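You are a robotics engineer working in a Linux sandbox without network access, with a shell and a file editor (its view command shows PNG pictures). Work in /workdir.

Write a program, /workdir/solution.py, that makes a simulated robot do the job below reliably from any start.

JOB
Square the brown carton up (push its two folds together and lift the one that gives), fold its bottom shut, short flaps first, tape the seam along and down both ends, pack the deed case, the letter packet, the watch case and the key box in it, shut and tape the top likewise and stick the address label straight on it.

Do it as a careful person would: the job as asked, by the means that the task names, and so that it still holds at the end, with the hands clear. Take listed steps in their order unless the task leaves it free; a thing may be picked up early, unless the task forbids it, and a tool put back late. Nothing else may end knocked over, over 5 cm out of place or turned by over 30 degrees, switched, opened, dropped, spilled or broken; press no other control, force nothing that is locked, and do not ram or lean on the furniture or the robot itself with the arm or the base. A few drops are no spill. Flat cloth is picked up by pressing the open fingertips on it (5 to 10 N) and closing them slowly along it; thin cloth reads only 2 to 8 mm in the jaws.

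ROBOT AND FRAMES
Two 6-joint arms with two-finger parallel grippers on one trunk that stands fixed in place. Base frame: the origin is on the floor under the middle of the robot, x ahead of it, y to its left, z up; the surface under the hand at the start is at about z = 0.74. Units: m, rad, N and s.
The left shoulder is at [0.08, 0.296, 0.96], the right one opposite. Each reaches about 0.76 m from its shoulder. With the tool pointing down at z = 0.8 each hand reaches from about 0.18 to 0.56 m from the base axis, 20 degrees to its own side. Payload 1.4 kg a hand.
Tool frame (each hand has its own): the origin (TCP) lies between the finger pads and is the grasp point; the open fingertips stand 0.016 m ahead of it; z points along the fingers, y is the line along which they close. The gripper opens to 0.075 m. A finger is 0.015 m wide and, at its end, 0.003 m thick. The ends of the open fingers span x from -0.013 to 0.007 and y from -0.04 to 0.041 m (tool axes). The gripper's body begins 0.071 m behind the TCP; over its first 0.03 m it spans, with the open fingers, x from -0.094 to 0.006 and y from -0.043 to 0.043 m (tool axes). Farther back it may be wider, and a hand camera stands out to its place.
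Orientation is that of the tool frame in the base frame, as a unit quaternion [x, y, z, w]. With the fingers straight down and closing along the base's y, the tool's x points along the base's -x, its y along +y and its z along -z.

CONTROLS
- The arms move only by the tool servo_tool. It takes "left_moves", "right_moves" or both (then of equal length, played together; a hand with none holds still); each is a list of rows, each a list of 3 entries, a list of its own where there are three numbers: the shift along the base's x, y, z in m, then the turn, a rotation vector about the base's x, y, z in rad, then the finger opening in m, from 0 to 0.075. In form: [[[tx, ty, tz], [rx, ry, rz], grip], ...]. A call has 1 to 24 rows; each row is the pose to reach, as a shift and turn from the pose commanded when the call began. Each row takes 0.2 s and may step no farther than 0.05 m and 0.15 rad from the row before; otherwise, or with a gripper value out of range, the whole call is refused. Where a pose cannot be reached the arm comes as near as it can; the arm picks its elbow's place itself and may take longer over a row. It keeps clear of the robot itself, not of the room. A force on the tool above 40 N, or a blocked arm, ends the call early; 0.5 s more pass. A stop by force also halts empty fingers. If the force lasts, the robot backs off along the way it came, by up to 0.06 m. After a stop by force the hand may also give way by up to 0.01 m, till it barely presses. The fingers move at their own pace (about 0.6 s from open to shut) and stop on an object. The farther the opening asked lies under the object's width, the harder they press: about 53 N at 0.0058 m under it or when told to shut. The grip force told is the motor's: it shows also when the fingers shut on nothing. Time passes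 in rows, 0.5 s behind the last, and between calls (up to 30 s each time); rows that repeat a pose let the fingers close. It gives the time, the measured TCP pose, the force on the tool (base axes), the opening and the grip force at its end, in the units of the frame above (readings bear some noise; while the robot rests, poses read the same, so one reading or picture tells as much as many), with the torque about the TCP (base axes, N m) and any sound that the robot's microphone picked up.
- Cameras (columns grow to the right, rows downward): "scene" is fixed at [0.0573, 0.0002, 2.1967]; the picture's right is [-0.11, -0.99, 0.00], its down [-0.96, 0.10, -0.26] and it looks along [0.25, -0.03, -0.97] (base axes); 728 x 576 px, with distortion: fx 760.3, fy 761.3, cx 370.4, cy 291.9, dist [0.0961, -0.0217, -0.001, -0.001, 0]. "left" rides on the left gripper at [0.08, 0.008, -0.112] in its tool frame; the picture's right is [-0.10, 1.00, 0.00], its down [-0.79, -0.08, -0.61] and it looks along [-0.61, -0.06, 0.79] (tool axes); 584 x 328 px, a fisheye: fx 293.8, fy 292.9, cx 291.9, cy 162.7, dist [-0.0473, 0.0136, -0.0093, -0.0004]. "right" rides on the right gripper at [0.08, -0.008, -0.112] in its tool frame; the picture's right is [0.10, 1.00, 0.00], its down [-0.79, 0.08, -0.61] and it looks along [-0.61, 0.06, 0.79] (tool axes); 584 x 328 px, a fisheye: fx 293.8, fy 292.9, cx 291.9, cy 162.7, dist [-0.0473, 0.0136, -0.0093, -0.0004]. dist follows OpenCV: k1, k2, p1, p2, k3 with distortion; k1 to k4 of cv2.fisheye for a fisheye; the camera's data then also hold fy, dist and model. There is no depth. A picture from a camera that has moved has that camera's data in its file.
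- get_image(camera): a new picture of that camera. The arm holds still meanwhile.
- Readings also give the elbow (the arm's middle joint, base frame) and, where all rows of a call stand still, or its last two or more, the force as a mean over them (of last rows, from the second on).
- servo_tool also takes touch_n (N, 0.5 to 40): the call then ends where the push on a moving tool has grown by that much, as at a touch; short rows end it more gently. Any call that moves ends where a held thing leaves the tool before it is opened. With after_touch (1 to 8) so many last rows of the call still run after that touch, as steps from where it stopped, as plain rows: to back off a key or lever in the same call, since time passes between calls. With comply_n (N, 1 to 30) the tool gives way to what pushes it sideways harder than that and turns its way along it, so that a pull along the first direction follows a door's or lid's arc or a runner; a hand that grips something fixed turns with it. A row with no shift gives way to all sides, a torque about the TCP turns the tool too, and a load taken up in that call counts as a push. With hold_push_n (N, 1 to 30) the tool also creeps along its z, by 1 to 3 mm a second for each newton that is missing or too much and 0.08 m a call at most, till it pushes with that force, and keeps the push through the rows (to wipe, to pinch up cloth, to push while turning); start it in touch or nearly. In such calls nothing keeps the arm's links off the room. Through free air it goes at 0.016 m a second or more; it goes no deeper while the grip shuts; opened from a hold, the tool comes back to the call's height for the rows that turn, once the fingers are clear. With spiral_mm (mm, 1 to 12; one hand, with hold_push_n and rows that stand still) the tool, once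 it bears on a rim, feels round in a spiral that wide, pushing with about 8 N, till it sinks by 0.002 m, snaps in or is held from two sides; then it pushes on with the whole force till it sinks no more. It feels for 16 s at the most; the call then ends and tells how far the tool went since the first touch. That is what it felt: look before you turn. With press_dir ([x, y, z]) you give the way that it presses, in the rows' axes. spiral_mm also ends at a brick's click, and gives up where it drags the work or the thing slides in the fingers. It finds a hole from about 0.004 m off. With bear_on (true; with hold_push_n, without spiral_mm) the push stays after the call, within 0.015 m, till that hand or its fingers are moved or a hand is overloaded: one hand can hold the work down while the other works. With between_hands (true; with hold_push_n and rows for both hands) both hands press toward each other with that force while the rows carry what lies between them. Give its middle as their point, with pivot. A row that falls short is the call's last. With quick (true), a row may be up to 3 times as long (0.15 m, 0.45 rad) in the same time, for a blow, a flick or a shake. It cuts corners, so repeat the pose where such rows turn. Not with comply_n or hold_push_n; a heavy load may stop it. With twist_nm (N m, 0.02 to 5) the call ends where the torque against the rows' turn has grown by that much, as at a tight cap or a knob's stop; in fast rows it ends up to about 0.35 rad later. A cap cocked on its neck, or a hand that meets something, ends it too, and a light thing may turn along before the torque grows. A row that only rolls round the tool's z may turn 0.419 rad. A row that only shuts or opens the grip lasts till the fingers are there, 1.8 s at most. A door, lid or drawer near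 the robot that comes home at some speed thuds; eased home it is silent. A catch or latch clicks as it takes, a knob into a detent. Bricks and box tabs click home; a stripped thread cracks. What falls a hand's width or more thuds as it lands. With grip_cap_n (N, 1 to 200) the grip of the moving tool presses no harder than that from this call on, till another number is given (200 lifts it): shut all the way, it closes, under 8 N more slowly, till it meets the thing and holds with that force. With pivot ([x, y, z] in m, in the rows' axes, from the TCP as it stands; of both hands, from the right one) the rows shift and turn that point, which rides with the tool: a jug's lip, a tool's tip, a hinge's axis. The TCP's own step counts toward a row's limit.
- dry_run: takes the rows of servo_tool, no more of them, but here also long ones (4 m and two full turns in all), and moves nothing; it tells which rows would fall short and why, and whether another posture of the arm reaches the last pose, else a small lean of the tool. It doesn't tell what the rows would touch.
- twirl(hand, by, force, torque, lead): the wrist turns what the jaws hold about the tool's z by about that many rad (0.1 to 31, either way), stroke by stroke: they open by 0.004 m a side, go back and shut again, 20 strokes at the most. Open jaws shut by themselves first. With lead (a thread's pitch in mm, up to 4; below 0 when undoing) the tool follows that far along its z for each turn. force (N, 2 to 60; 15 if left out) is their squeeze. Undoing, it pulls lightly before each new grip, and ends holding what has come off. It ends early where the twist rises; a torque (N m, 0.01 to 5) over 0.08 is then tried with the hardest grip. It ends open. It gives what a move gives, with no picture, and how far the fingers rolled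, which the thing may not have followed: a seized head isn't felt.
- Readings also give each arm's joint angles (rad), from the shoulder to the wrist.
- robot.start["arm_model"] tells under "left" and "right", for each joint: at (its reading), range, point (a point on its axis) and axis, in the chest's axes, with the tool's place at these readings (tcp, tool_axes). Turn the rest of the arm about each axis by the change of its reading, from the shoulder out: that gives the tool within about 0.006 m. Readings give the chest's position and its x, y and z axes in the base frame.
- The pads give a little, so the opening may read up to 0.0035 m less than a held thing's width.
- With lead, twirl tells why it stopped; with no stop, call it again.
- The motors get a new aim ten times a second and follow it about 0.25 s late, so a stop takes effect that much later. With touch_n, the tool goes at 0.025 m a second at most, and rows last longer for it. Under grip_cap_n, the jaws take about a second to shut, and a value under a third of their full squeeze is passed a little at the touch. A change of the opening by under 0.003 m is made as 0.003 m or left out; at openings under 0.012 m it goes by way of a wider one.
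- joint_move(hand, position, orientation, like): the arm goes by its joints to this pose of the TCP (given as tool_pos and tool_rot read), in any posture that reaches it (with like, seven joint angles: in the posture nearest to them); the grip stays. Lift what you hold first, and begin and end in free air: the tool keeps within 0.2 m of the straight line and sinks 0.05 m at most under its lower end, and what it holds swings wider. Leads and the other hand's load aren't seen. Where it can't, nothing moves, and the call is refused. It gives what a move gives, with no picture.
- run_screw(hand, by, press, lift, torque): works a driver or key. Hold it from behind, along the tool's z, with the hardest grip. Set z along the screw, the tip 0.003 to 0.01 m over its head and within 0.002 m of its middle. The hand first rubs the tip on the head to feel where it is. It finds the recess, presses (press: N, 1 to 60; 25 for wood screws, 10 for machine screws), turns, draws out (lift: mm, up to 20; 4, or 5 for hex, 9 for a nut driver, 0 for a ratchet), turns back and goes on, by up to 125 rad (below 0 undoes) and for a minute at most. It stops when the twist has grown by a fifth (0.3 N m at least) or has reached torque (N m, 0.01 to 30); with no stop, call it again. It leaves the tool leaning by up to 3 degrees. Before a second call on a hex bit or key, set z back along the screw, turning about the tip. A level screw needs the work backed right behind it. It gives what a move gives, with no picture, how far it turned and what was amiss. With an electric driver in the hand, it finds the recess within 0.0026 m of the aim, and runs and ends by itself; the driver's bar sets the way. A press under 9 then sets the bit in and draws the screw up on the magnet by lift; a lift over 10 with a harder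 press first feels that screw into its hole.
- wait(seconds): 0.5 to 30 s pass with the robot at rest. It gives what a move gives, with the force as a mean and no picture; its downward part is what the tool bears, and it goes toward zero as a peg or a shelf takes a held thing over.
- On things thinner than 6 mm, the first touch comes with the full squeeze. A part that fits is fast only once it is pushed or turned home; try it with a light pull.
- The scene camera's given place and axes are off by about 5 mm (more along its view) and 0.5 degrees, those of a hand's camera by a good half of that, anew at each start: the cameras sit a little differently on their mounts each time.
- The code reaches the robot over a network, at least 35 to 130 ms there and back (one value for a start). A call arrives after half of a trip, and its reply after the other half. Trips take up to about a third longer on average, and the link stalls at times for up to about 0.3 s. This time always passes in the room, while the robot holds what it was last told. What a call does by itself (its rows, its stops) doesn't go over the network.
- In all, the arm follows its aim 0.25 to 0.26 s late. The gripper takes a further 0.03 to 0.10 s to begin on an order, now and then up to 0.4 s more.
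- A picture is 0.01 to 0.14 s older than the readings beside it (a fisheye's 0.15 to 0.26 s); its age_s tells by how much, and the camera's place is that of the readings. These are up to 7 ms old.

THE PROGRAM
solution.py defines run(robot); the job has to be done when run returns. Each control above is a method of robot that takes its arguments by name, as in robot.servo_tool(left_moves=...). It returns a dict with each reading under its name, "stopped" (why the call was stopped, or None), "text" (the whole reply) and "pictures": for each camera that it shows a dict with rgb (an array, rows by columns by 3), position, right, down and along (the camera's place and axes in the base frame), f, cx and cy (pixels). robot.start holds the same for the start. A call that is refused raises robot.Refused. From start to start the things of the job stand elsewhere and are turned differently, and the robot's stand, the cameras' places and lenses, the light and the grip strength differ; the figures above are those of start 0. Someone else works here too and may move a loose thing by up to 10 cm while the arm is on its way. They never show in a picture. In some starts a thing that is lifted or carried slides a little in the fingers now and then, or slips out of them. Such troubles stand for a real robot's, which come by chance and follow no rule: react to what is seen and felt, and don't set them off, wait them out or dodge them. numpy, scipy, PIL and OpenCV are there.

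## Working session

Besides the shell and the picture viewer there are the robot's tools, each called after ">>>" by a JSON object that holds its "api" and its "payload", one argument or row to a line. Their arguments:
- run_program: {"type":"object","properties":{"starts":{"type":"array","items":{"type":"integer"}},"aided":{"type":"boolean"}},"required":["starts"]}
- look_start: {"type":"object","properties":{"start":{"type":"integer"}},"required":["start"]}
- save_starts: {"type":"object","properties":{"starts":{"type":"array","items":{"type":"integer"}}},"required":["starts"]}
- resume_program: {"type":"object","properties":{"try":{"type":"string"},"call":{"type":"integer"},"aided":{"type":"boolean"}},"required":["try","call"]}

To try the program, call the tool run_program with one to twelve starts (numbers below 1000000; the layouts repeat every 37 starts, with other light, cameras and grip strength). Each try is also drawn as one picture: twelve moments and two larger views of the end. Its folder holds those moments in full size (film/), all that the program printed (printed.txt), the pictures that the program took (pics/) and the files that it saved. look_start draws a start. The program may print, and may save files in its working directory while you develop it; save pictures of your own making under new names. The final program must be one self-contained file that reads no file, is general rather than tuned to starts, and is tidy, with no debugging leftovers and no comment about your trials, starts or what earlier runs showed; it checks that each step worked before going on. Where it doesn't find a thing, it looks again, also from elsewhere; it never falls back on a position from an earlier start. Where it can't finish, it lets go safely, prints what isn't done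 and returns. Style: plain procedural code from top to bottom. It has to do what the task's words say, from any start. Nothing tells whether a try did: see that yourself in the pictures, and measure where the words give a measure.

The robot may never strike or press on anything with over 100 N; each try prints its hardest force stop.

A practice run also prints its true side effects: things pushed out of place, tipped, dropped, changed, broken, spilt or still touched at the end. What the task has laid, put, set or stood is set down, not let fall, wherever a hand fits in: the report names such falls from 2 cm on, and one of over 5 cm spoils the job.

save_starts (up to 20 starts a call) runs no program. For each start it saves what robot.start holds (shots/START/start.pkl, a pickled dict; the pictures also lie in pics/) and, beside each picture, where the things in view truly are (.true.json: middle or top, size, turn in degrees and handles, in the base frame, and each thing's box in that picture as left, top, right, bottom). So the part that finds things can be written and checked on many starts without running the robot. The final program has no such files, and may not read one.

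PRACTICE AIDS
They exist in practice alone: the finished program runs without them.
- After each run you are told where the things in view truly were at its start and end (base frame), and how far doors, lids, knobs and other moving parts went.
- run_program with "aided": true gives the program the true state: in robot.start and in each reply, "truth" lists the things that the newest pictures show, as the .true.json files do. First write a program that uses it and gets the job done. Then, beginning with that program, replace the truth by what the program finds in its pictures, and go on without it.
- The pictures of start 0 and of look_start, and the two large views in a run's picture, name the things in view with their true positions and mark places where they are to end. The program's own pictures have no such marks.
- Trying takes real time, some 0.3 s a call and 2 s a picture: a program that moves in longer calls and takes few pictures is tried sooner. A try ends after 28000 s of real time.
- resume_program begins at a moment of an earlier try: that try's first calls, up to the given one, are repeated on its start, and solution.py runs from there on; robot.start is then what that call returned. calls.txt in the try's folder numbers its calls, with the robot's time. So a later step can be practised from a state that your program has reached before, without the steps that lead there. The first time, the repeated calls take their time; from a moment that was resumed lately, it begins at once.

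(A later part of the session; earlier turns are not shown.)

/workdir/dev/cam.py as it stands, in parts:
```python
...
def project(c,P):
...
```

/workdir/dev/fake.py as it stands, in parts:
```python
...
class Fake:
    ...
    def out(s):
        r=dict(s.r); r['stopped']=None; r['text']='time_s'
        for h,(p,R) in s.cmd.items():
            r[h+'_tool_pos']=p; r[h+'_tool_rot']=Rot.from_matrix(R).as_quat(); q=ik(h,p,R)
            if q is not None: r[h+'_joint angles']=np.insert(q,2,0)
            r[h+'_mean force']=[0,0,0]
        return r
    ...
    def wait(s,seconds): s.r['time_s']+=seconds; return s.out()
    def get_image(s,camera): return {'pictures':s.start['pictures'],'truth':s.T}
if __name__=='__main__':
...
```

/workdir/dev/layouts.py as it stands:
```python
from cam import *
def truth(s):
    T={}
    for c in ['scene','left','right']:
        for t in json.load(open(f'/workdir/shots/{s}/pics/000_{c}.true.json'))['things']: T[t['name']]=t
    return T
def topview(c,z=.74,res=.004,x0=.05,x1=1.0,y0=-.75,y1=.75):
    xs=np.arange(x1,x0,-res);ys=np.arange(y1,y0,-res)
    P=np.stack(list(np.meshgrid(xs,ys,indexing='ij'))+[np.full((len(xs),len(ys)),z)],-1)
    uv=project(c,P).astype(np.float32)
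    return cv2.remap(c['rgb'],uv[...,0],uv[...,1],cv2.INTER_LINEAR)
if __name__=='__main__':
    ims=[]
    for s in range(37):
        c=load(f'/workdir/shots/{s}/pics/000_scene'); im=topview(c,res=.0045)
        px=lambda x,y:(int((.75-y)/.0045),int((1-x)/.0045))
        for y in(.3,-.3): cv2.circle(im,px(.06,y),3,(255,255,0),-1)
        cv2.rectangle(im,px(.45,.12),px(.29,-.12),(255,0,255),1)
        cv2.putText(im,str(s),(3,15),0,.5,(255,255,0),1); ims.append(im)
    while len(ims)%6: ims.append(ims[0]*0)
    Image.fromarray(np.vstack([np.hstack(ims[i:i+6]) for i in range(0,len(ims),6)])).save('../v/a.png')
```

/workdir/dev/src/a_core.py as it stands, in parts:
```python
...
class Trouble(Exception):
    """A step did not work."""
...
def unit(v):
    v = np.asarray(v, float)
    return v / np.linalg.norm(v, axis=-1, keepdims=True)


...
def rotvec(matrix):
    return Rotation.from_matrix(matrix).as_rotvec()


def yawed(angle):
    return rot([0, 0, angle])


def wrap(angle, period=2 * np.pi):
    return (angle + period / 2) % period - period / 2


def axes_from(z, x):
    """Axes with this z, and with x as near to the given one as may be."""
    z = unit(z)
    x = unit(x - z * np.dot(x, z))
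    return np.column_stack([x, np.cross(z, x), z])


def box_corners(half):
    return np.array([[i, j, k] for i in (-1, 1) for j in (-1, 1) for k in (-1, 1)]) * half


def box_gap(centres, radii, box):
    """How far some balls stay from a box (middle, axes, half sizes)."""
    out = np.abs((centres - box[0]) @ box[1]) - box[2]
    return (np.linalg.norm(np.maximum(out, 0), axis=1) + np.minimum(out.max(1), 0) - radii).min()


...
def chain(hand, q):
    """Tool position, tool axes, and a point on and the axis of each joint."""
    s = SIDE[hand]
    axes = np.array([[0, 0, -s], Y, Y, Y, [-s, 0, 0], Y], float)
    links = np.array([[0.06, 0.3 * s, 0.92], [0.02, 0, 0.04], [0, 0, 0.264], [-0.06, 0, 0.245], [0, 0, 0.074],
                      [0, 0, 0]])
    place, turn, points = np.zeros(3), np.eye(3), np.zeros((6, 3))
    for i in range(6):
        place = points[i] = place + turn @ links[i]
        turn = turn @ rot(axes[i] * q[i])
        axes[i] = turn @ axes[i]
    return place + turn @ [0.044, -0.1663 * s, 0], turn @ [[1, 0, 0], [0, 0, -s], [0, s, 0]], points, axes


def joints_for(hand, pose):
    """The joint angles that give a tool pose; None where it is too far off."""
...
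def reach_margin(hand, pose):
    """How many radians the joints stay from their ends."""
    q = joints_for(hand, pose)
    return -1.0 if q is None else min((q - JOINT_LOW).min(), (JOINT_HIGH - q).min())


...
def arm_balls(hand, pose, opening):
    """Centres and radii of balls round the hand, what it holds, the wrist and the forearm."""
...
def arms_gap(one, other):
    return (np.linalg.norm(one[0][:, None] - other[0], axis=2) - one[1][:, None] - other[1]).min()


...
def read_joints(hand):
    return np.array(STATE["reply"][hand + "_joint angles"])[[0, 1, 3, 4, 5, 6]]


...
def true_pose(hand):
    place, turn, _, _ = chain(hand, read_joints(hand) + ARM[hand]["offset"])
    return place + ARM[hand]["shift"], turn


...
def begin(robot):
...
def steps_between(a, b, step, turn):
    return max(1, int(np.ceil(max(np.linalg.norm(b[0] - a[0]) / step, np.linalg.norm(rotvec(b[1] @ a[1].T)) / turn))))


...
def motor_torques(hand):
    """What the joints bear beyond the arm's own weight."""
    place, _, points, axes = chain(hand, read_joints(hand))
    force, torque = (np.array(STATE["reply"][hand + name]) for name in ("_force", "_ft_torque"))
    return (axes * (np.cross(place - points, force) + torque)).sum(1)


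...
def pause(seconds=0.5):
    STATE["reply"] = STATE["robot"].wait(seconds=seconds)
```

```bash
cd /workdir/dev/src; cat > b_route.py <<'E'


# ---------------------------------------------------------------- finding a free way

def other_hand(hand):
    return HANDS[1 - HANDS.index(hand)]


def gaps(hand, pose, beside=None, ignore=(), opening=None):
    """How far the arm stays from the table, the robot, the other arm (its balls) and each known thing."""
    centres, radii = balls = arm_balls(hand, pose, ARM[hand]["opening"] if opening is None else opening)
    found = [(centres[:, 2] - radii).min() - TABLE, box_gap(centres, radii, MOUNTING_PLATE) - 0.005]
    found += [box_gap(centres, radii, box) for name, thing in THINGS.items() if name not in ignore
              for box in thing["boxes"]]
    return np.array(found + ([arms_gap(balls, beside) - 0.01] if beside else []))


def balls_now(hand):
    return arm_balls(hand, ARM[hand]["aim"], ARM[hand]["opening"])


def swing(hand, a, b, pace):
    """Poses along which the joints go evenly from one set of angles to another."""
    coarse = [chain(hand, q)[:2] for q in np.linspace(a, b, 7)]
    count = sum(steps_between(p, r, 0.004 * pace, 0.0135 * pace) for p, r in zip(coarse, coarse[1:]))
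    return [chain(hand, q)[:2] for q in np.linspace(a, b, count // 10 + 2)[1:]]


def route(hand, goal, beside, pace):
    """A way that keeps clear of everything, through up to two halts; None if there is none."""
    start = ARM[hand]["aim"]
    first, last = joints_for(hand, start), joints_for(hand, goal)
    if last is None or arms_gap(arm_balls(hand, goal, ARM[hand]["opening"]), beside) < 0.005:
        return None
    needed = np.minimum(np.minimum(gaps(hand, start, beside), gaps(hand, goal, beside)) - 0.003, 0.022)
    random = np.random.default_rng(0)
    ways = [[]]
    for spread in np.linspace(0.15, 0.9, 150):
        shares = np.sort(random.uniform(0, 1, random.integers(1, 3)))
        halts = [first + (last - first) * t + random.normal(0, spread, 6) * [0.6, 0.6, 0.6, 1, 1, 1] - [0, 0.2, 0.1, 0, 0, 0]
                 for t in shares]
        ways.append([np.clip(q, JOINT_LOW + 0.15, JOINT_HIGH - 0.15) for q in halts])
    ways = sorted(([first, *halts, last] for halts in ways), key=lambda w: np.linalg.norm(np.diff(w, axis=0), axis=1).sum())
    for way in ways:
        path = [pose for a, b in zip(way, way[1:]) for pose in swing(hand, a, b, pace)]
        if all((gaps(hand, pose, beside) >= needed).all() and reach_margin(hand, pose) > -0.02 for pose in path):
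            return path
    return None


def travel(goals, pace=1.0):
    """Takes hands through free air to poses: at once where that is safe, else one after the other."""
    for order in (list(goals), list(goals)[::-1]):
        balls, paths = {hand: balls_now(hand) for hand in HANDS}, {}
        for hand in order:
            paths[hand] = route(hand, goals[hand], balls[other_hand(hand)], pace)
            balls[hand] = arm_balls(hand, goals[hand], ARM[hand]["opening"])
        if all(paths.values()):
            break
    else:
        raise Trouble("there is no free way for the arm")
    together = len(paths) == 2 and all(
        arms_gap(*(arm_balls(hand, path[min(i, len(path) - 1)], OPEN) for hand, path in paths.items())) > 0.03
        for i in range(max(map(len, paths.values()))))
    for group in [paths] if together else [{hand: path} for hand, path in paths.items()]:
        if not play(group):
            return False
    return True


def park_pose(hand):
    return chain(hand, [1.2 * -1, -0.25, 1.9, 1.2, 1.57, 0])[:2]


def park(hands=HANDS):
    travel({hand: park_pose(hand) for hand in hands})
E
cat > c_see.py <<'E'


# ---------------------------------------------------------------- pictures
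# Colours are (log red/green, log blue/green, log green), each less the table top's.

COLOURS = {
    "table": lambda r, b, v: (np.hypot(r, b) < 0.08) & (v > -1.1),
    "card": lambda r, b, v: (r > 0.24) & (r < 0.62) & (b < -0.15) & (b > -0.52) & (b < 0.25 - r),
    "tape": lambda r, b, v: (r > 0.36) & (r < 0.95) & (b < -0.52),
    "red": lambda r, b, v: (r > 0.72) & (b < -0.06) & (b > -0.35),
    "wine": lambda r, b, v: (r > 0.6) & (b > -0.06) & (b < 0.11),
    "pink": lambda r, b, v: (r > 0.36) & (b > 0.06) & (b > 0.3 * r - 0.07) & (b < 0.7 * r) & (v > -0.6),
    "blue": lambda r, b, v: (b > 0.28) & (r < 0.25) & (r > -0.15) & (v < -0.2),
    "green": lambda r, b, v: (r < -0.04) & (b < -0.1) & (r + b < -0.2),
    "white": lambda r, b, v: (r > 0.13) & (r < 0.36) & (abs(b) < 0.14) & (v > 0.15),
    "dark": lambda r, b, v: (r > 0.1) & (r < 0.3) & (b > -0.05) & (b < 0.2) & (v < -0.25),
}


def pixel_rays(picture):
    """The direction of every pixel in the camera's axes."""
    rows, columns = np.indices(picture["rgb"].shape[:2])
    x, y = (columns - picture["cx"]) / picture["f"], (rows - picture["cy"]) / picture["fy"]
    k = picture["dist"]
    if picture["model"] == "fisheye":
        angle = radius = np.hypot(x, y) + 1e-9
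        for _ in range(10):
            angle = radius / np.polyval([*k[3::-1], 1], angle ** 2)
        return np.dstack([np.sin(angle) * x / radius, np.sin(angle) * y / radius, np.cos(angle)])
    a, b = x, y
    for _ in range(10):
        r2 = a * a + b * b
        scale = np.polyval([k[4], k[1], k[0], 1], r2)
        a, b = ((x - 2 * k[2] * a * b - k[3] * (r2 + 2 * a * a)) / scale,
                (y - k[2] * (r2 + 2 * b * b) - 2 * k[3] * a * b) / scale)
    return unit(np.dstack([a, b, np.ones_like(a)]))


def camera_pose(view, errors=None):
    """Where a picture was truly taken from, given the errors of the arm and of the camera's mount."""
    place, axes = view["given"]
    if view["camera"] == "scene":
        mount = STATE.get("scene mount", np.zeros(6)) if errors is None else errors
        return place + mount[:3], rot(mount[3:]) @ axes
    arm = ARM[view["camera"]]
    offset, shift, mount = (arm["offset"], arm["shift"], arm["mount"]) if errors is None else np.split(errors, [6, 9])
    read, true = view["tool"], chain(view["camera"], view["joints"] + offset)
    return (true[0] + shift + true[1] @ (read[1].T @ (place - read[0]) + mount[:3]),
            true[1] @ rot(mount[3:]) @ read[1].T @ axes)


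def on_level(view, rays, height):
    """Where rays meet a level plane; far away if they don't."""
    place, axes = camera_pose(view)
    rays = rays @ axes.T
    return place + rays * ((height - place[2]) / np.minimum(rays[..., 2:], -1e-3))


def view_of(camera, picture):
    if ("rays", camera) not in STATE:
        STATE["rays", camera] = pixel_rays(picture)
    view = {"camera": camera, "rays": STATE["rays", camera], "f": picture["f"],
            "given": (np.array(picture["position"], float),
                      np.column_stack([picture[name] for name in ("right", "down", "along")]))}
    if camera in HANDS:
        view.update(joints=read_joints(camera), tool=chain(camera, read_joints(camera))[:2])
    logs = np.log(cv2.GaussianBlur(picture["rgb"].astype(np.float32), (0, 0), 0.7) + 6)
    colour = np.dstack([logs[..., 0] - logs[..., 1], logs[..., 2] - logs[..., 1], logs[..., 1]])
    ground = on_level(view, view["rays"][::3, ::3], TABLE)
    sample = colour[::3, ::3][(abs(ground[..., 0] - 0.5) < 0.2) & (abs(ground[..., 1]) < 0.65)]
    sample = sample[sample[:, 2] > 3.8]
    known = STATE["table"].get(camera)
    if known is None:
        known = np.median(sample[abs(sample[:, 0] - np.percentile(sample[:, 0], 10)) < 0.05], axis=0)
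    sample = sample[np.hypot(*(sample[:, :2] - known[:2]).T) < 0.06]
    if len(sample) > 400:
        known = np.r_[np.median(sample[:, :2], axis=0), np.percentile(sample[:, 2], 65)]
    STATE["table"][camera] = known
    view["colour"] = colour - known.astype(np.float32)
    return view


def look(camera):
    return view_of(camera, STATE["robot"].get_image(camera=camera)["pictures"][camera])


def mask_of(view, *names):
    return np.any([COLOURS[name](*view["colour"].transpose(2, 0, 1)) for name in names], axis=0)


def grown(mask, pixels):
    kernel = cv2.getStructuringElement(cv2.MORPH_ELLIPSE, (2 * abs(pixels) + 1,) * 2)
    return (cv2.dilate if pixels > 0 else cv2.erode)(mask.astype(np.uint8), kernel) > 0


def blobs(view, mask, height, join=2):
    """The patches of a mask that lie over the table, largest first: (area, points at that height, mask)."""
    ground = on_level(view, view["rays"], height)
    mask = mask & (ground[..., 0] > STATE.get("table edge", 0.15) - 0.03) & (ground[..., 0] < 0.9)
    mask &= abs(ground[..., 1]) < 0.8
    area = abs(np.cross(np.gradient(ground, axis=0), np.gradient(ground, axis=1))[..., 2])
    count, labels = cv2.connectedComponents(grown(mask, join).astype(np.uint8))
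    areas = np.bincount(labels[mask], area[mask], count)
    patches = [(areas[i], mask & (labels == i)) for i in np.argsort(-areas)[:6] if i and areas[i] > 5e-5]
    return [(size, ground[patch], patch) for size, patch in patches]


def outline(view, inside, outside=None, level=0.13, measure=None):
    """Rays along the border between two masks, placed between the pixels by the colour's change."""
    outside = mask_of(view, "table") if outside is None else outside
    measure = (np.hypot(view["colour"][..., 0], view["colour"][..., 1]) if measure is None else measure) - level
    border = grown(inside, 3) & grown(outside, 3)
    found = []
    for down, right in ((1, 0), (0, 1)):
        height, width = border.shape[0] - down, border.shape[1] - right
        a, b = measure[:height, :width], measure[down:, right:]
        at = border[:height, :width] & border[down:, right:] & (a * b < 0)
        share = (a[at] / (a[at] - b[at]))[:, None]
        found.append(view["rays"][:height, :width][at] * (1 - share) + view["rays"][down:, right:][at] * share)
    found = unit(np.vstack(found))
    return found[::len(found) // 500 + 1]


def rim_edges(rays, corners):
    """For each ray, the two corners (in camera axes) of the nearest edge of a convex body's outline."""
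    first, second = np.nonzero(~np.eye(len(corners), dtype=bool))
    normals = unit(np.cross(corners[first], corners[second]) + 1e-15)
    rim = np.flatnonzero((normals @ corners.T).max(1) < 1e-9)
    nearest = rim[(rays @ normals[rim].T).argmax(1)]
    return first[nearest], second[nearest]


def fit_outlines(outlines, model, start, spread, tolerances=(16, 8, 4, 2, 1.2, 1.2)):
    """Adjusts numbers till convex bodies match outlines (view, rays). model(numbers) gives for each outline
    the camera's pose and the body's corners. Returns the numbers and each outline's misses in pixels."""
    def seen(numbers):
        return [(corners - pose[0]) @ pose[1] for pose, corners in model(numbers)]

    def misses(numbers, edges):
        return [view["f"] * (rays * unit(np.cross(corners[i], corners[j]))).sum(1)
                for (view, rays), corners, (i, j) in zip(outlines, seen(numbers), edges)]

    numbers, spread = np.array(start, float), np.asarray(spread, float)
    for tolerance in np.repeat(tolerances, 2):
        edges = [rim_edges(rays, corners) for (_, rays), corners in zip(outlines, seen(numbers))]
        miss = np.concatenate(misses(numbers, edges))
        slopes = np.column_stack([(np.concatenate(misses(numbers + 1e-5 * e, edges)) - miss) * 1e5
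                                  for e in np.eye(len(numbers))])
        weighted = slopes.T * (0.1 / (tolerance ** 2 + miss ** 2) / (1 + (miss / tolerance / 2) ** 2))
        numbers = numbers - np.linalg.solve(weighted @ slopes + np.diag(spread ** -2),
                                            weighted @ miss + (numbers - start) / spread ** 2)
    edges = [rim_edges(rays, corners) for (_, rays), corners in zip(outlines, seen(numbers))]
    return numbers, misses(numbers, edges)


def placed(corners, spot):
    """A body's corners when it stands on the table at a spot (x, y, turn)."""
    return corners @ yawed(spot[2]).T + [spot[0], spot[1], TABLE]


def fit_on_table(outlines, bodies, starts, spread=(0.05, 0.05, 0.6)):
    """The best spot of a thing, one body an outline, and the share of the outlines that it explains."""
    cameras = [camera_pose(view) for view, _ in outlines]
    fits = [fit_outlines(outlines, lambda spot: [(c, placed(b, spot)) for c, b in zip(cameras, bodies)], start, spread)
            for start in starts]
    return max(((spot, (abs(np.concatenate(miss)) < 1.5).mean()) for spot, miss in fits), key=lambda fit: fit[1])


def viewing_pose(hand, eyes, target, twist=0.0, raised=0.2):
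    """A free pose with the hand's camera at one of the eyes and the target clear of the fingers, or None."""
    s = SIDE[hand]
    mount = axes_from([-0.61, -0.06 * s, 0.79], np.array([-0.1 * s, 1, 0]))
    beside = balls_now(other_hand(hand))
    for eye in np.array(eyes, float):
        choices = []
        for roll in np.arange(0, 2 * np.pi, 0.15):
            axes = axes_from(target - eye, unit([0.3, 0.5, 0.1])) @ yawed(roll) @ rot([-raised, 0, 0]) @ mount.T
            pose = (eye - axes @ [0.08, 0.008 * s, -0.112], axes)
            if reach_margin(hand, pose) > 0.12:
                choices.append((abs(joints_for(hand, pose)[5] - twist), roll, pose))
        for _, _, pose in sorted(choices):
            if gaps(hand, pose, beside, opening=OPEN).min() > 0.025:
                return pose
    return None


def look_from(hand, eyes, target, **options):
    pose = viewing_pose(hand, eyes, np.asarray(target, float), **options)
    if pose is None:
        return None
    travel({hand: pose})
    pause()
    return look(hand)
E
cat > d_things.py <<'E'


# ---------------------------------------------------------------- the things on the table

# The flat carton about its front wall's middle: x along the tube, y toward the left fold.
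FLAT = np.array([(x, y, z) for x in (-0.1312, 0.1312) for y, z in (
    (0.119, 0.0003), (0.119, 0.0069), (-0.04, 0.0127), (-0.278, 0.0127), (-0.278, 0.0061), (-0.12, 0.0003))])
GOODS = {"deed case": ((0.16, 0.036, 0.036), "wine"), "letter packet": ((0.112, 0.054, 0.024), "pink"),
         "watch case": ((0.075, 0.052, 0.032), "blue"), "key box": ((0.07, 0.045, 0.026), "green")}
FEEDER = np.array([0.12, 0.118, 0.075])


def standing(size):
    return box_corners(np.array(size) / 2) + [0, 0, size[2] / 2]


def note(name, spot, *bodies):
    """Remembers where a thing stands, and the boxes round its bodies that the arms keep off."""
    boxes = [(placed((body.max(0) + body.min(0)) / 2, spot), yawed(spot[2]), np.ptp(body, axis=0) / 2) for body in bodies]
    THINGS[name] = {"spot": np.array(spot, float), "boxes": boxes}


def rectangle_round(points):
    """Middle, direction of the long side, length and width of the least rectangle round points."""
    (x, y), (a, b), degrees = cv2.minAreaRect((points[:, :2] * 1000).astype(np.float32))
    return np.array([x / 1000, y / 1000, wrap(np.radians(degrees + (a < b) * 90), np.pi)]), max(a, b) / 1000, min(a, b) / 1000


def flat_outline(view):
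    patches = blobs(view, grown(mask_of(view, "card"), -1), TABLE + 0.01, join=4)
    if not patches or patches[0][0] < 0.01:
        return None, np.zeros((0, 3))
    return patches[0][1], outline(view, grown(patches[0][2], 1), level=0.2)


def find_flat_carton(view):
    points, rays = flat_outline(view)
    if len(rays) < 80:
        return False
    (x, y, turn), _, _ = rectangle_round(points)
    turn = wrap(turn + np.pi / 2, np.pi)
    starts = [[*(yawed(t) @ [0, 0.08, 0] + [x, y, 0])[:2], t] for t in (turn, 0.0)]
    spot, share = fit_on_table([(view, rays)], [FLAT], starts)
    if share > 0.45:
        note("carton", spot, FLAT)
    return share > 0.45


def find_table_edge(view):
    ground = on_level(view, view["rays"][grown(mask_of(view, "table"), -2)], TABLE)
    ground = ground[(abs(ground[:, 1]) < 0.6) & (abs(ground[:, 0] - 0.5) < 0.4)]
    STATE["table edge"] = np.percentile(ground[:, 0], 0.3)


def calibrate():
    """Learns the errors of the joints' readings and of the cameras' mounts from views of the flat carton."""
    views = []
    for hand in HANDS:
        s = SIDE[hand]
        for eye, twist in (((0.3, 0.3, 1.05), 0), ((0.45, 0.25, 1.0), 1.2), ((0.5, 0.08, 1.0), 1.5), ((0.36, 0.02, 1.0), 0),
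                           ((0.24, 0.05, 0.98), -1.3), ((0.3, 0.2, 1.12), -1.3), ((0.22, 0.25, 0.98), 0)):
            middle = placed(np.array([0, -0.08, 0]), THINGS["carton"]["spot"])
            eye = np.array(eye) * [1, s, 1]
            views.append(look_from(hand, [eye, eye + 0.04 * Z, eye + [-0.04, 0.04 * s, 0.04]], middle, twist=twist * s))
        park([hand])
    views.append(look("scene"))
    outlines = [(view, flat_outline(view)[1]) for view in views if view]
    outlines = [(view, rays) for view, rays in outlines if len(rays) > 50]
    parts = {"scene": slice(3, 9), "left": slice(9, 24), "right": slice(24, 39)}
    arm_spread = [0.011, 0.009, 0.009, 0.02, 0.03, 0.011] + [0.004] * 3 + [0.003] * 3 + [0.004] * 3
    spread = [0.05, 0.05, 0.1] + [0.005] * 3 + [0.007] * 3 + arm_spread * 2
    start = np.r_[THINGS["carton"]["spot"], np.zeros(36)]

    def model(numbers):
        return [(camera_pose(view, numbers[parts[view["camera"]]]), placed(FLAT, numbers)) for view, _ in outlines]

    for _ in range(2):
        numbers, misses = fit_outlines(outlines, model, start, spread)
        STATE["scene mount"] = numbers[parts["scene"]]
        for hand in HANDS:
            ARM[hand].update(zip(("offset", "shift", "mount"), np.split(numbers[parts[hand]], [6, 9])))
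            ARM[hand]["aim"] = true_pose(hand)
        # The walls stand out beyond the flaps at the folds, so the second round does without them.
        for i, (view, rays) in enumerate(outlines):
            along = (on_level(view, rays, TABLE + 0.006) - placed(np.zeros(3), numbers)) @ yawed(numbers[2])[:, 0]
            outlines[i] = (view, rays[abs(along) > 0.06])
    note("carton", numbers[:3], FLAT)
    good = [view["camera"] for (view, _), miss in zip(outlines, misses) if (abs(miss) < 1.5).mean() > 0.7]
    return all(good.count(hand) >= 5 for hand in HANDS)
E
cd ..; cat > dv.py <<'E'
"""dev harness: builds the program from src/, adds logging, checkpoints and truth"""
import glob,os,pickle,sys,types,copy
import numpy as np
np.set_printoptions(precision=3,suppress=True,linewidth=170)
def source(): return ''.join(open(f).read() for f in sorted(glob.glob('/workdir/dev/src/*.py')))
J=types.ModuleType('job'); open('/tmp/job.py','w').write(source()); exec(compile(source(),'/tmp/job.py','exec'),J.__dict__)
TR={}; LOG=[]; VIEWS=[]
def fake(): return type(J.STATE['robot'].robot).__name__=='Fake'
class Spy:
    def __init__(s,r): s.robot=r; s.start=r.start; s.Refused=r.Refused
    def servo_tool(s,**k):
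        r=s.robot.servo_tool(**k)
        if r['stopped']: print('   STOP t%.0f'%r['time_s'],r['stopped'][:100])
        for l in r['text'].split('\n'):
            if 'stops so far' not in l and not l.startswith(('time_s','left_','right_','chest','left joints','right joints','stopped')): print('   NOTE t%.0f'%r['time_s'],l[:170])
        return r
    def wait(s,**k): return s.robot.wait(**k)
    def get_image(s,camera):
        r=s.robot.get_image(camera=camera)
        for t in r.get('truth') or []: TR[t['name']]=t
        s.last=r; return r
_play=J.play
def play(paths,**k):
    worst={}
    for h,P in paths.items():
        o=J.other_hand(h)
        for i,p in enumerate(P):
            op=paths[o][min(i,len(paths[o])-1)] if o in paths else J.ARM[o]['aim']
            names=['table','plate']+[n for n,t in J.THINGS.items() for b in t['boxes']]+['arm','ik']
            g=np.r_[J.gaps(h,p,J.arm_balls(o,op,J.ARM[o]['opening'])),min(J.reach_margin(h,p),.01)]; g[0]+=.006; g[-2]+=.005
            for n,d in zip(names,g):
                if n not in QUIET and d<worst.get((h[0],n),(-.001,))[0]: worst[h[0],n]=(round(float(d),3),i,len(P))
    if worst: print('   WARN',worst)
    if not fake() and any(n=='plate' and v[0]<-.012 or n=='ik' and v[0]<-.1 for (h,n),v in worst.items()): raise RuntimeError('plate or ik')
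    ok=_play(paths,**k)
    if ok and not fake():
        for h in paths:
            q=J.joints_for(h,J.ARM[h]['sent'])
            if q is not None: LOG.append((h,q,J.read_joints(h),J.motor_torques(h)))
    return ok
QUIET={'carton'}
J.play=play
_look=J.look
def look(c):
    v=_look(c); VIEWS.append(v); v['rgb']=J.STATE['robot'].last['pictures'][c]['rgb']; v['lens']={k:x for k,x in J.STATE['robot'].last['pictures'][c].items() if k!='rgb'}
    v['truth']=J.STATE['robot'].last.get('truth'); v['arm']=copy.deepcopy(J.ARM); v['t']=J.STATE['reply']['time_s']; return v
J.look=look
def start(robot,name=None):
    spy=Spy(robot)
    if 'left_tool_pos' not in spy.start: spy.start=robot.wait(seconds=.5)
    J.begin(spy)
    if name:
        a,b,c,t=pickle.load(open('/workdir/dev/ck/%s.pkl'%name,'rb')); J.STATE.update(a); J.ARM.update(b); J.THINGS.update(c); TR.update(t)
        if fake(): robot.cmd={h:J.ARM[h]['sent'] for h in J.HANDS}; J.STATE['reply']=robot.out()
def state(): return {k:v for k,v in J.STATE.items() if k not in('robot','reply') and k[0]!='rays'}
def mark(name):
    if fake(): return
    J.pause()
    pickle.dump((state(),J.ARM,J.THINGS,TR),open('/workdir/dev/ck/%s.pkl'%name,'wb'))
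    open('/workdir/dev/ck/%s.txt'%name,'w').write('%s %.1f'%(os.getcwd(),J.STATE['reply']['time_s']))
def finish():
    if fake(): return
    pickle.dump(([{k:x for k,x in v.items() if k not in('rays','colour')} for v in VIEWS],LOG,state(),J.ARM,J.THINGS),open('views.pkl','wb'))
def st(h,tag=''):
    if fake(): return
    p,R=J.true_pose(h); a=J.ARM[h]['aim']; r=J.STATE['reply']
    print(tag,h[0],'t%.0f'%r['time_s'],p,'err',((p-a[0])*1000).round(1),np.degrees(J.rotvec(R@a[1].T)).round(1),'F',r[h+'_force'],'w',r[h+'_gripper_width'])
def carton(tag='',cam='scene'):
    J.look(cam); out=[]
    for t in J.STATE['robot'].last.get('truth') or []:
        n=t['name']
        if n=='brown carton': out.append('C %s yaw %s tilt %s'%(t['centre'],t['yaw'],t['tilt']))
        elif n=='brown carton inside': out.append('I %s'%t['top'])
        elif n.startswith('brown carton') and 'now' in t and abs(t['now'])>=1 and 'back wall' not in n: out.append(''.join(w[:2] for w in n.split()[2:4])+' %.0f'%t['now'])
    print(tag,'' if fake() else ' | '.join(sorted(out)))
def load(run):
    """offline: views of a run, with the program's state as at its end"""
    d=sorted(glob.glob('/workdir/runs/*'),key=os.path.getmtime)[-1] if run=='last' else glob.glob('/workdir/runs/%s*'%run)[0]
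    V,L,a,b,c=pickle.load(open(d+'/views.pkl','rb'))
    for k in [k for k in J.STATE if k[0]=='rays']: del J.STATE[k]
    J.STATE.update(a); J.ARM.update(b); J.THINGS.clear(); J.THINGS.update(c)
    for v in V:
        if v['camera']!='scene': J.STATE['reply']={v['camera']+'_joint angles':np.insert(v['joints'],2,0)}
        v.update(J.view_of(v['camera'],dict(v['lens'],rgb=v['rgb'])))
    return V,L
def pixels(v,P):
    import cam
    c=dict(v['lens']); p,R=J.camera_pose(v); c['position']=p; c['right'],c['down'],c['along']=R.T; c['dist']=np.array(c['dist']); c['rgb']=v['rgb']
    return c if P is None else cam.project(c,P)
E
cd ..; cat > solution.py <<'E'
import sys; sys.path.insert(0,'/workdir/dev')
from dv import *
def run(robot):
    start(robot)
    try:
        J.park(); v=J.look('scene'); J.find_table_edge(v)
        print(J.find_flat_carton(v),J.THINGS['carton']['spot'],J.STATE['table edge'])
        print(J.calibrate(),J.THINGS['carton']['spot'],J.STATE['scene mount'])
        for h in J.HANDS: print(np.degrees(J.ARM[h]['offset']).round(2),J.ARM[h]['shift']*1000,J.ARM[h]['mount']*1000)
        mark('cal')
    finally: finish()
E
time python dev/fake.py 4
```

```text
True [0.472 0.035 0.006] 0.28926340603403794
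True [0.483 0.036 0.015] [ 0.003 -0.     0.    -0.001 -0.006  0.004]
[ 0.74  0.66 -0.21  0.26 -0.26  0.71] [-2.992 -6.753  3.212] [-0.663  1.54  -1.555  1.566  0.581 -0.843]
[-0.36 -0.51  0.21 -0.22 -0.3   0.58] [1.089 6.901 0.162] [ 0.228 -0.593  1.811 -2.093  0.079  3.528]
time 57.2
real	0m4.811s
user	0m6.227s
sys	0m0.375s
```

```bash
cd /workdir; ls; ls dev dev/src; wc -l dev/src/*.py; cat solution.py
```

```text
dev
pics
runs
shots
solution.py
start0
v
dev:
__pycache__
aim.py
body.py
calfit.py
calglob.py
calglob2.py
cam.py
ck
ck.py
dv.py
fake.py
gunik.py
kin.py
layouts.py
lib.py
reach.py
sheet.py
src

dev/src:
a_core.py
b_route.py
c_see.py
d_things.py
  271 dev/src/a_core.py
   76 dev/src/b_route.py
  193 dev/src/c_see.py
   89 dev/src/d_things.py
  629 total
import sys; sys.path.insert(0,'/workdir/dev')
from dv import *
def run(robot):
    start(robot)
    try:
        J.park(); v=J.look('scene'); J.find_table_edge(v)
        print(J.find_flat_carton(v),J.THINGS['carton']['spot'],J.STATE['table edge'])
        print(J.calibrate(),J.THINGS['carton']['spot'],J.STATE['scene mount'])
        for h in J.HANDS: print(np.degrees(J.ARM[h]['offset']).round(2),J.ARM[h]['shift']*1000,J.ARM[h]['mount']*1000)
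        mark('cal')
    finally: finish()
```

```bash
cd /workdir; cat dev/src/a_core.py
```

```text
"""Squares up the brown carton, tapes its bottom, packs it, tapes its top and labels it."""
import cv2
import numpy as np
from scipy.optimize import least_squares
from scipy.spatial.transform import Rotation

HANDS = ("left", "right")
SIDE = {"left": 1, "right": -1}
X, Y, Z = np.eye(3)
DOWN = np.diag([-1.0, 1.0, -1.0])
TABLE = 0.74
OPEN = 0.075
TIP = np.array([-0.003, 0.0, 0.016])

JOINT_LOW = np.array([-2.583, -1.536, 0.35, -1.536, 0.035, -2.059])
JOINT_HIGH = np.array([3.019, 2.059, 3.054, 1.536, 3.107, 2.059])
STIFFNESS = np.array([80.0, 80.0, 80.0, 10.0, 10.0, 10.0])
MOUNTING_PLATE = (np.array([0.05, 0.0, 0.861]), np.eye(3), np.array([0.121, 0.425, 0.031]))

STATE = {}
ARM = {}
THINGS = {}


class Trouble(Exception):
    """A step did not work."""


# ---------------------------------------------------------------- geometry

def unit(v):
    v = np.asarray(v, float)
    return v / np.linalg.norm(v, axis=-1, keepdims=True)


def rot(vector):
    return cv2.Rodrigues(np.asarray(vector, float))[0]


def rotvec(matrix):
    return Rotation.from_matrix(matrix).as_rotvec()


def yawed(angle):
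    return rot([0, 0, angle])


def wrap(angle, period=2 * np.pi):
    return (angle + period / 2) % period - period / 2


def axes_from(z, x):
    """Axes with this z, and with x as near to the given one as may be."""
    z = unit(z)
    x = unit(x - z * np.dot(x, z))
    return np.column_stack([x, np.cross(z, x), z])


def box_corners(half):
    return np.array([[i, j, k] for i in (-1, 1) for j in (-1, 1) for k in (-1, 1)]) * half


def box_gap(centres, radii, box):
    """How far some balls stay from a box (middle, axes, half sizes)."""
    out = np.abs((centres - box[0]) @ box[1]) - box[2]
    return (np.linalg.norm(np.maximum(out, 0), axis=1) + np.minimum(out.max(1), 0) - radii).min()


# ---------------------------------------------------------------- the arms' build

def chain(hand, q):
    """Tool position, tool axes, and a point on and the axis of each joint."""
    s = SIDE[hand]
    axes = np.array([[0, 0, -s], Y, Y, Y, [-s, 0, 0], Y], float)
    links = np.array([[0.06, 0.3 * s, 0.92], [0.02, 0, 0.04], [0, 0, 0.264], [-0.06, 0, 0.245], [0, 0, 0.074],
                      [0, 0, 0]])
    place, turn, points = np.zeros(3), np.eye(3), np.zeros((6, 3))
    for i in range(6):
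        place = points[i] = place + turn @ links[i]
        turn = turn @ rot(axes[i] * q[i])
        axes[i] = turn @ axes[i]
    return place + turn @ [0.044, -0.1663 * s, 0], turn @ [[1, 0, 0], [0, 0, -s], [0, s, 0]], points, axes


def joints_for(hand, pose):
    """The joint angles that give a tool pose; None where it is too far off."""
    s = SIDE[hand]
    wrist = pose[0] - pose[1] @ [0.044, 0, 0.1663] - [0.06, 0.3 * s, 0.96]
    swing = np.arctan2(wrist[1], wrist[0])
    local = yawed(-swing) @ pose[1]
    pitch = np.arctan2(local[0, 2], local[2, 2]) % (2 * np.pi)
    out = np.hypot(wrist[0], wrist[1]) - 0.02 - 0.074 * np.sin(pitch)
    up = wrist[2] - 0.074 * np.cos(pitch)
    upper, lower = 0.264, np.hypot(0.06, 0.245)
    cosine = (out ** 2 + up ** 2 - upper ** 2 - lower ** 2) / (2 * upper * lower)
    if abs(cosine) > 1:
        return None
    bend = np.arccos(cosine)
    shoulder = np.arctan2(out, up) - np.arctan2(lower * np.sin(bend), upper + lower * cosine)
    elbow = bend + np.arctan2(0.06, 0.245)
    return np.array([-s * swing, shoulder, elbow, wrap(pitch - shoulder - elbow),
                     np.arccos(np.clip(-s * local[1, 2], -1, 1)), np.arctan2(-s * local[1, 0], local[1, 1])])


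def reach_margin(hand, pose):
    """How many radians the joints stay from their ends."""
    q = joints_for(hand, pose)
    return -1.0 if q is None else min((q - JOINT_LOW).min(), (JOINT_HIGH - q).min())


def hand_balls(opening):
    """Balls (x, y, z, radius) round fingers, gripper and camera; the first six are the fingers' ends."""
    half = opening / 2
    finger = [(-0.003, half + 0.002, 0.009, 0.007), (-0.008, half + 0.004, -0.008, 0.012),
              (-0.018, half + 0.006, -0.028, 0.018), (-0.012, half + 0.01, -0.055, 0.018),
              (-0.044, half + 0.01, -0.052, 0.02), (-0.076, half + 0.01, -0.058, 0.018),
              (-0.012, 0.025, -0.086, 0.022), (-0.044, 0.025, -0.086, 0.022), (-0.076, 0.025, -0.086, 0.022)]
    balls = [(x, s * y, z, r) for x, y, z, r in finger for s in (-1, 1)]
    balls += [(-0.044, 0, z, 0.034) for z in (-0.115, -0.14, -0.166)]
    return np.array(balls + [(0.04, 0, -0.115, 0.018), (0.085, 0, -0.122, 0.03)])


def arm_balls(hand, pose, opening):
    """Centres and radii of balls round the hand, what it holds, the wrist and the forearm."""
    balls = np.vstack([hand_balls(opening), ARM[hand]["held balls"]])
    centres, radii = pose[0] + balls[:, :3] @ pose[1].T, balls[:, 3]
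    q = joints_for(hand, pose)
    if q is None:
        return centres, radii
    _, _, points, axes = chain(hand, q)
    motor = points[4] + np.outer([0.03, 0.068], axes[4] * SIDE[hand])
    forearm = np.linspace(points[2], points[3], 6)
    return np.vstack([centres, motor, forearm]), np.r_[radii, 0.04, 0.04, 0.05, [0.04] * 4, 0.045]


def arms_gap(one, other):
    return (np.linalg.norm(one[0][:, None] - other[0], axis=2) - one[1][:, None] - other[1]).min()


def joint_torques(hand, q, loads):
    """What outer forces (point in the tool's frame, force) do at the joints."""
    place, turn, points, axes = chain(hand, q)
    return sum(((axes * np.cross(place + turn @ at - points, force)).sum(1) for at, force in loads), np.zeros(6))


# ---------------------------------------------------------------- moving
# A pose is (position, axes) or (position, axes, push): where the tool truly is to be, and with
# what force it is to bear on the work there. The soft joints are commanded beyond it to match.

def read_joints(hand):
    return np.array(STATE["reply"][hand + "_joint angles"])[[0, 1, 3, 4, 5, 6]]


def read_pose(hand):
    reply = STATE["reply"]
    return np.array(reply[hand + "_tool_pos"], float), Rotation.from_quat(reply[hand + "_tool_rot"]).as_matrix()


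def true_pose(hand):
    place, turn, _, _ = chain(hand, read_joints(hand) + ARM[hand]["offset"])
    return place + ARM[hand]["shift"], turn


def opening_of(hand):
    return STATE["reply"][hand + "_gripper_width"]


def begin(robot):
    STATE.update(robot=robot, reply=robot.start, table={}, work=None)
    THINGS.clear()
    for hand in HANDS:
        ARM[hand] = {"sent": read_pose(hand), "aim": read_pose(hand), "opening": min(OPEN, opening_of(hand)),
                     "offset": np.zeros(6), "shift": np.zeros(3), "mount": np.zeros(6), "trim": np.zeros(6),
                     "weight": [], "point": TIP, "held balls": np.zeros((0, 4))}


def command_for(hand, pose):
    arm = ARM[hand]
    q = joints_for(hand, (pose[0] - arm["shift"], pose[1]))
    if q is None:
        raise Trouble("a place is out of the %s arm's reach" % hand)
    loads = arm["weight"] + [(arm["point"], -np.asarray(push, float)) for push in pose[2:]]
    q = q - arm["offset"] + arm["trim"] - joint_torques(hand, q, loads) / STIFFNESS
    return chain(hand, np.clip(q, JOINT_LOW + 0.01, JOINT_HIGH - 0.01))[:2]


def between(a, b, count):
    """Poses in even steps from a (left out) to b."""
    turn = rotvec(b[1] @ a[1].T)
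    pushes = [np.asarray(pose[2], float) if len(pose) > 2 else np.zeros(3) for pose in (a, b)]
    return [(a[0] + (b[0] - a[0]) * t, rot(turn * t) @ a[1], pushes[0] + (pushes[1] - pushes[0]) * t)
            for t in np.arange(1, count + 1) / count]


def steps_between(a, b, step, turn):
    return max(1, int(np.ceil(max(np.linalg.norm(b[0] - a[0]) / step, np.linalg.norm(rotvec(b[1] @ a[1].T)) / turn))))


def play(paths, **options):
    """Runs lists of poses, one list a hand, side by side. Tells whether they ran to their end."""
    rows, last = {hand: [] for hand in paths}, {hand: ARM[hand]["sent"] for hand in paths}
    for i in range(max(map(len, paths.values()))):
        ahead = {hand: command_for(hand, path[min(i, len(path) - 1)]) for hand, path in paths.items()}
        count = max(steps_between(last[hand], ahead[hand], 0.048, 0.147) for hand in paths)
        for hand in paths:
            rows[hand] += between(last[hand], ahead[hand], count)
        last = ahead
    total = max(map(len, rows.values()))
    for part in np.array_split(np.arange(total), -(-total // 24)):
        moves = {}
        for hand in paths:
            place, turn = ARM[hand]["sent"]
            moves[hand + "_moves"] = [[(rows[hand][i][0] - place).tolist(), rotvec(rows[hand][i][1] @ turn.T).tolist(),
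                                       float(ARM[hand]["opening"])] for i in part]
        reply = STATE["reply"] = STATE["robot"].servo_tool(**moves, **options)
        for hand in paths:
            ARM[hand]["sent"] = rows[hand][part[-1]][:2]
        if reply["stopped"] or "out of reach" in reply["text"]:
            for hand in paths:
                ARM[hand].update(sent=commanded_pose(hand), aim=true_pose(hand))
            return False
    for hand, path in paths.items():
        ARM[hand]["aim"] = path[-1]
    return True


def motor_torques(hand):
    """What the joints bear beyond the arm's own weight."""
    place, _, points, axes = chain(hand, read_joints(hand))
    force, torque = (np.array(STATE["reply"][hand + name]) for name in ("_force", "_ft_torque"))
    return (axes * (np.cross(place - points, force) + torque)).sum(1)


def commanded_pose(hand):
    """The pose that the motors aim at, from where the joints are and what they bear."""
    return chain(hand, read_joints(hand) - motor_torques(hand) / STIFFNESS)[:2]


def lines(ways, step, turn):
    paths, last = {hand: [] for hand in ways}, {hand: ARM[hand]["aim"] for hand in ways}
    for i in range(max(map(len, ways.values()))):
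        ahead = {hand: way[min(i, len(way) - 1)] for hand, way in ways.items()}
        count = max(steps_between(last[hand], ahead[hand], step, turn) for hand in ways)
        for hand in ways:
            paths[hand] += between(last[hand], ahead[hand], count)
        last = ahead
    return paths


def move(ways, step=0.03, turn=0.12, **options):
    """Goes in straight lines through the given poses, the hands in step."""
    return play(lines(ways, step, turn), **options)


def shifted(pose, by, push=(0, 0, 0)):
    return pose[0] + by, pose[1], np.asarray(push, float)


def tip_pose(point, axes, push=(0, 0, 0)):
    """The tool pose that has the fingertips at a point."""
    return point - axes @ TIP, axes, np.asarray(push, float)


def set_opening(hands, opening, **options):
    for hand in hands:
        ARM[hand]["opening"] = opening
    return play({hand: [ARM[hand]["aim"]] for hand in hands}, **options)


def pause(seconds=0.5):
    STATE["reply"] = STATE["robot"].wait(seconds=seconds)
```

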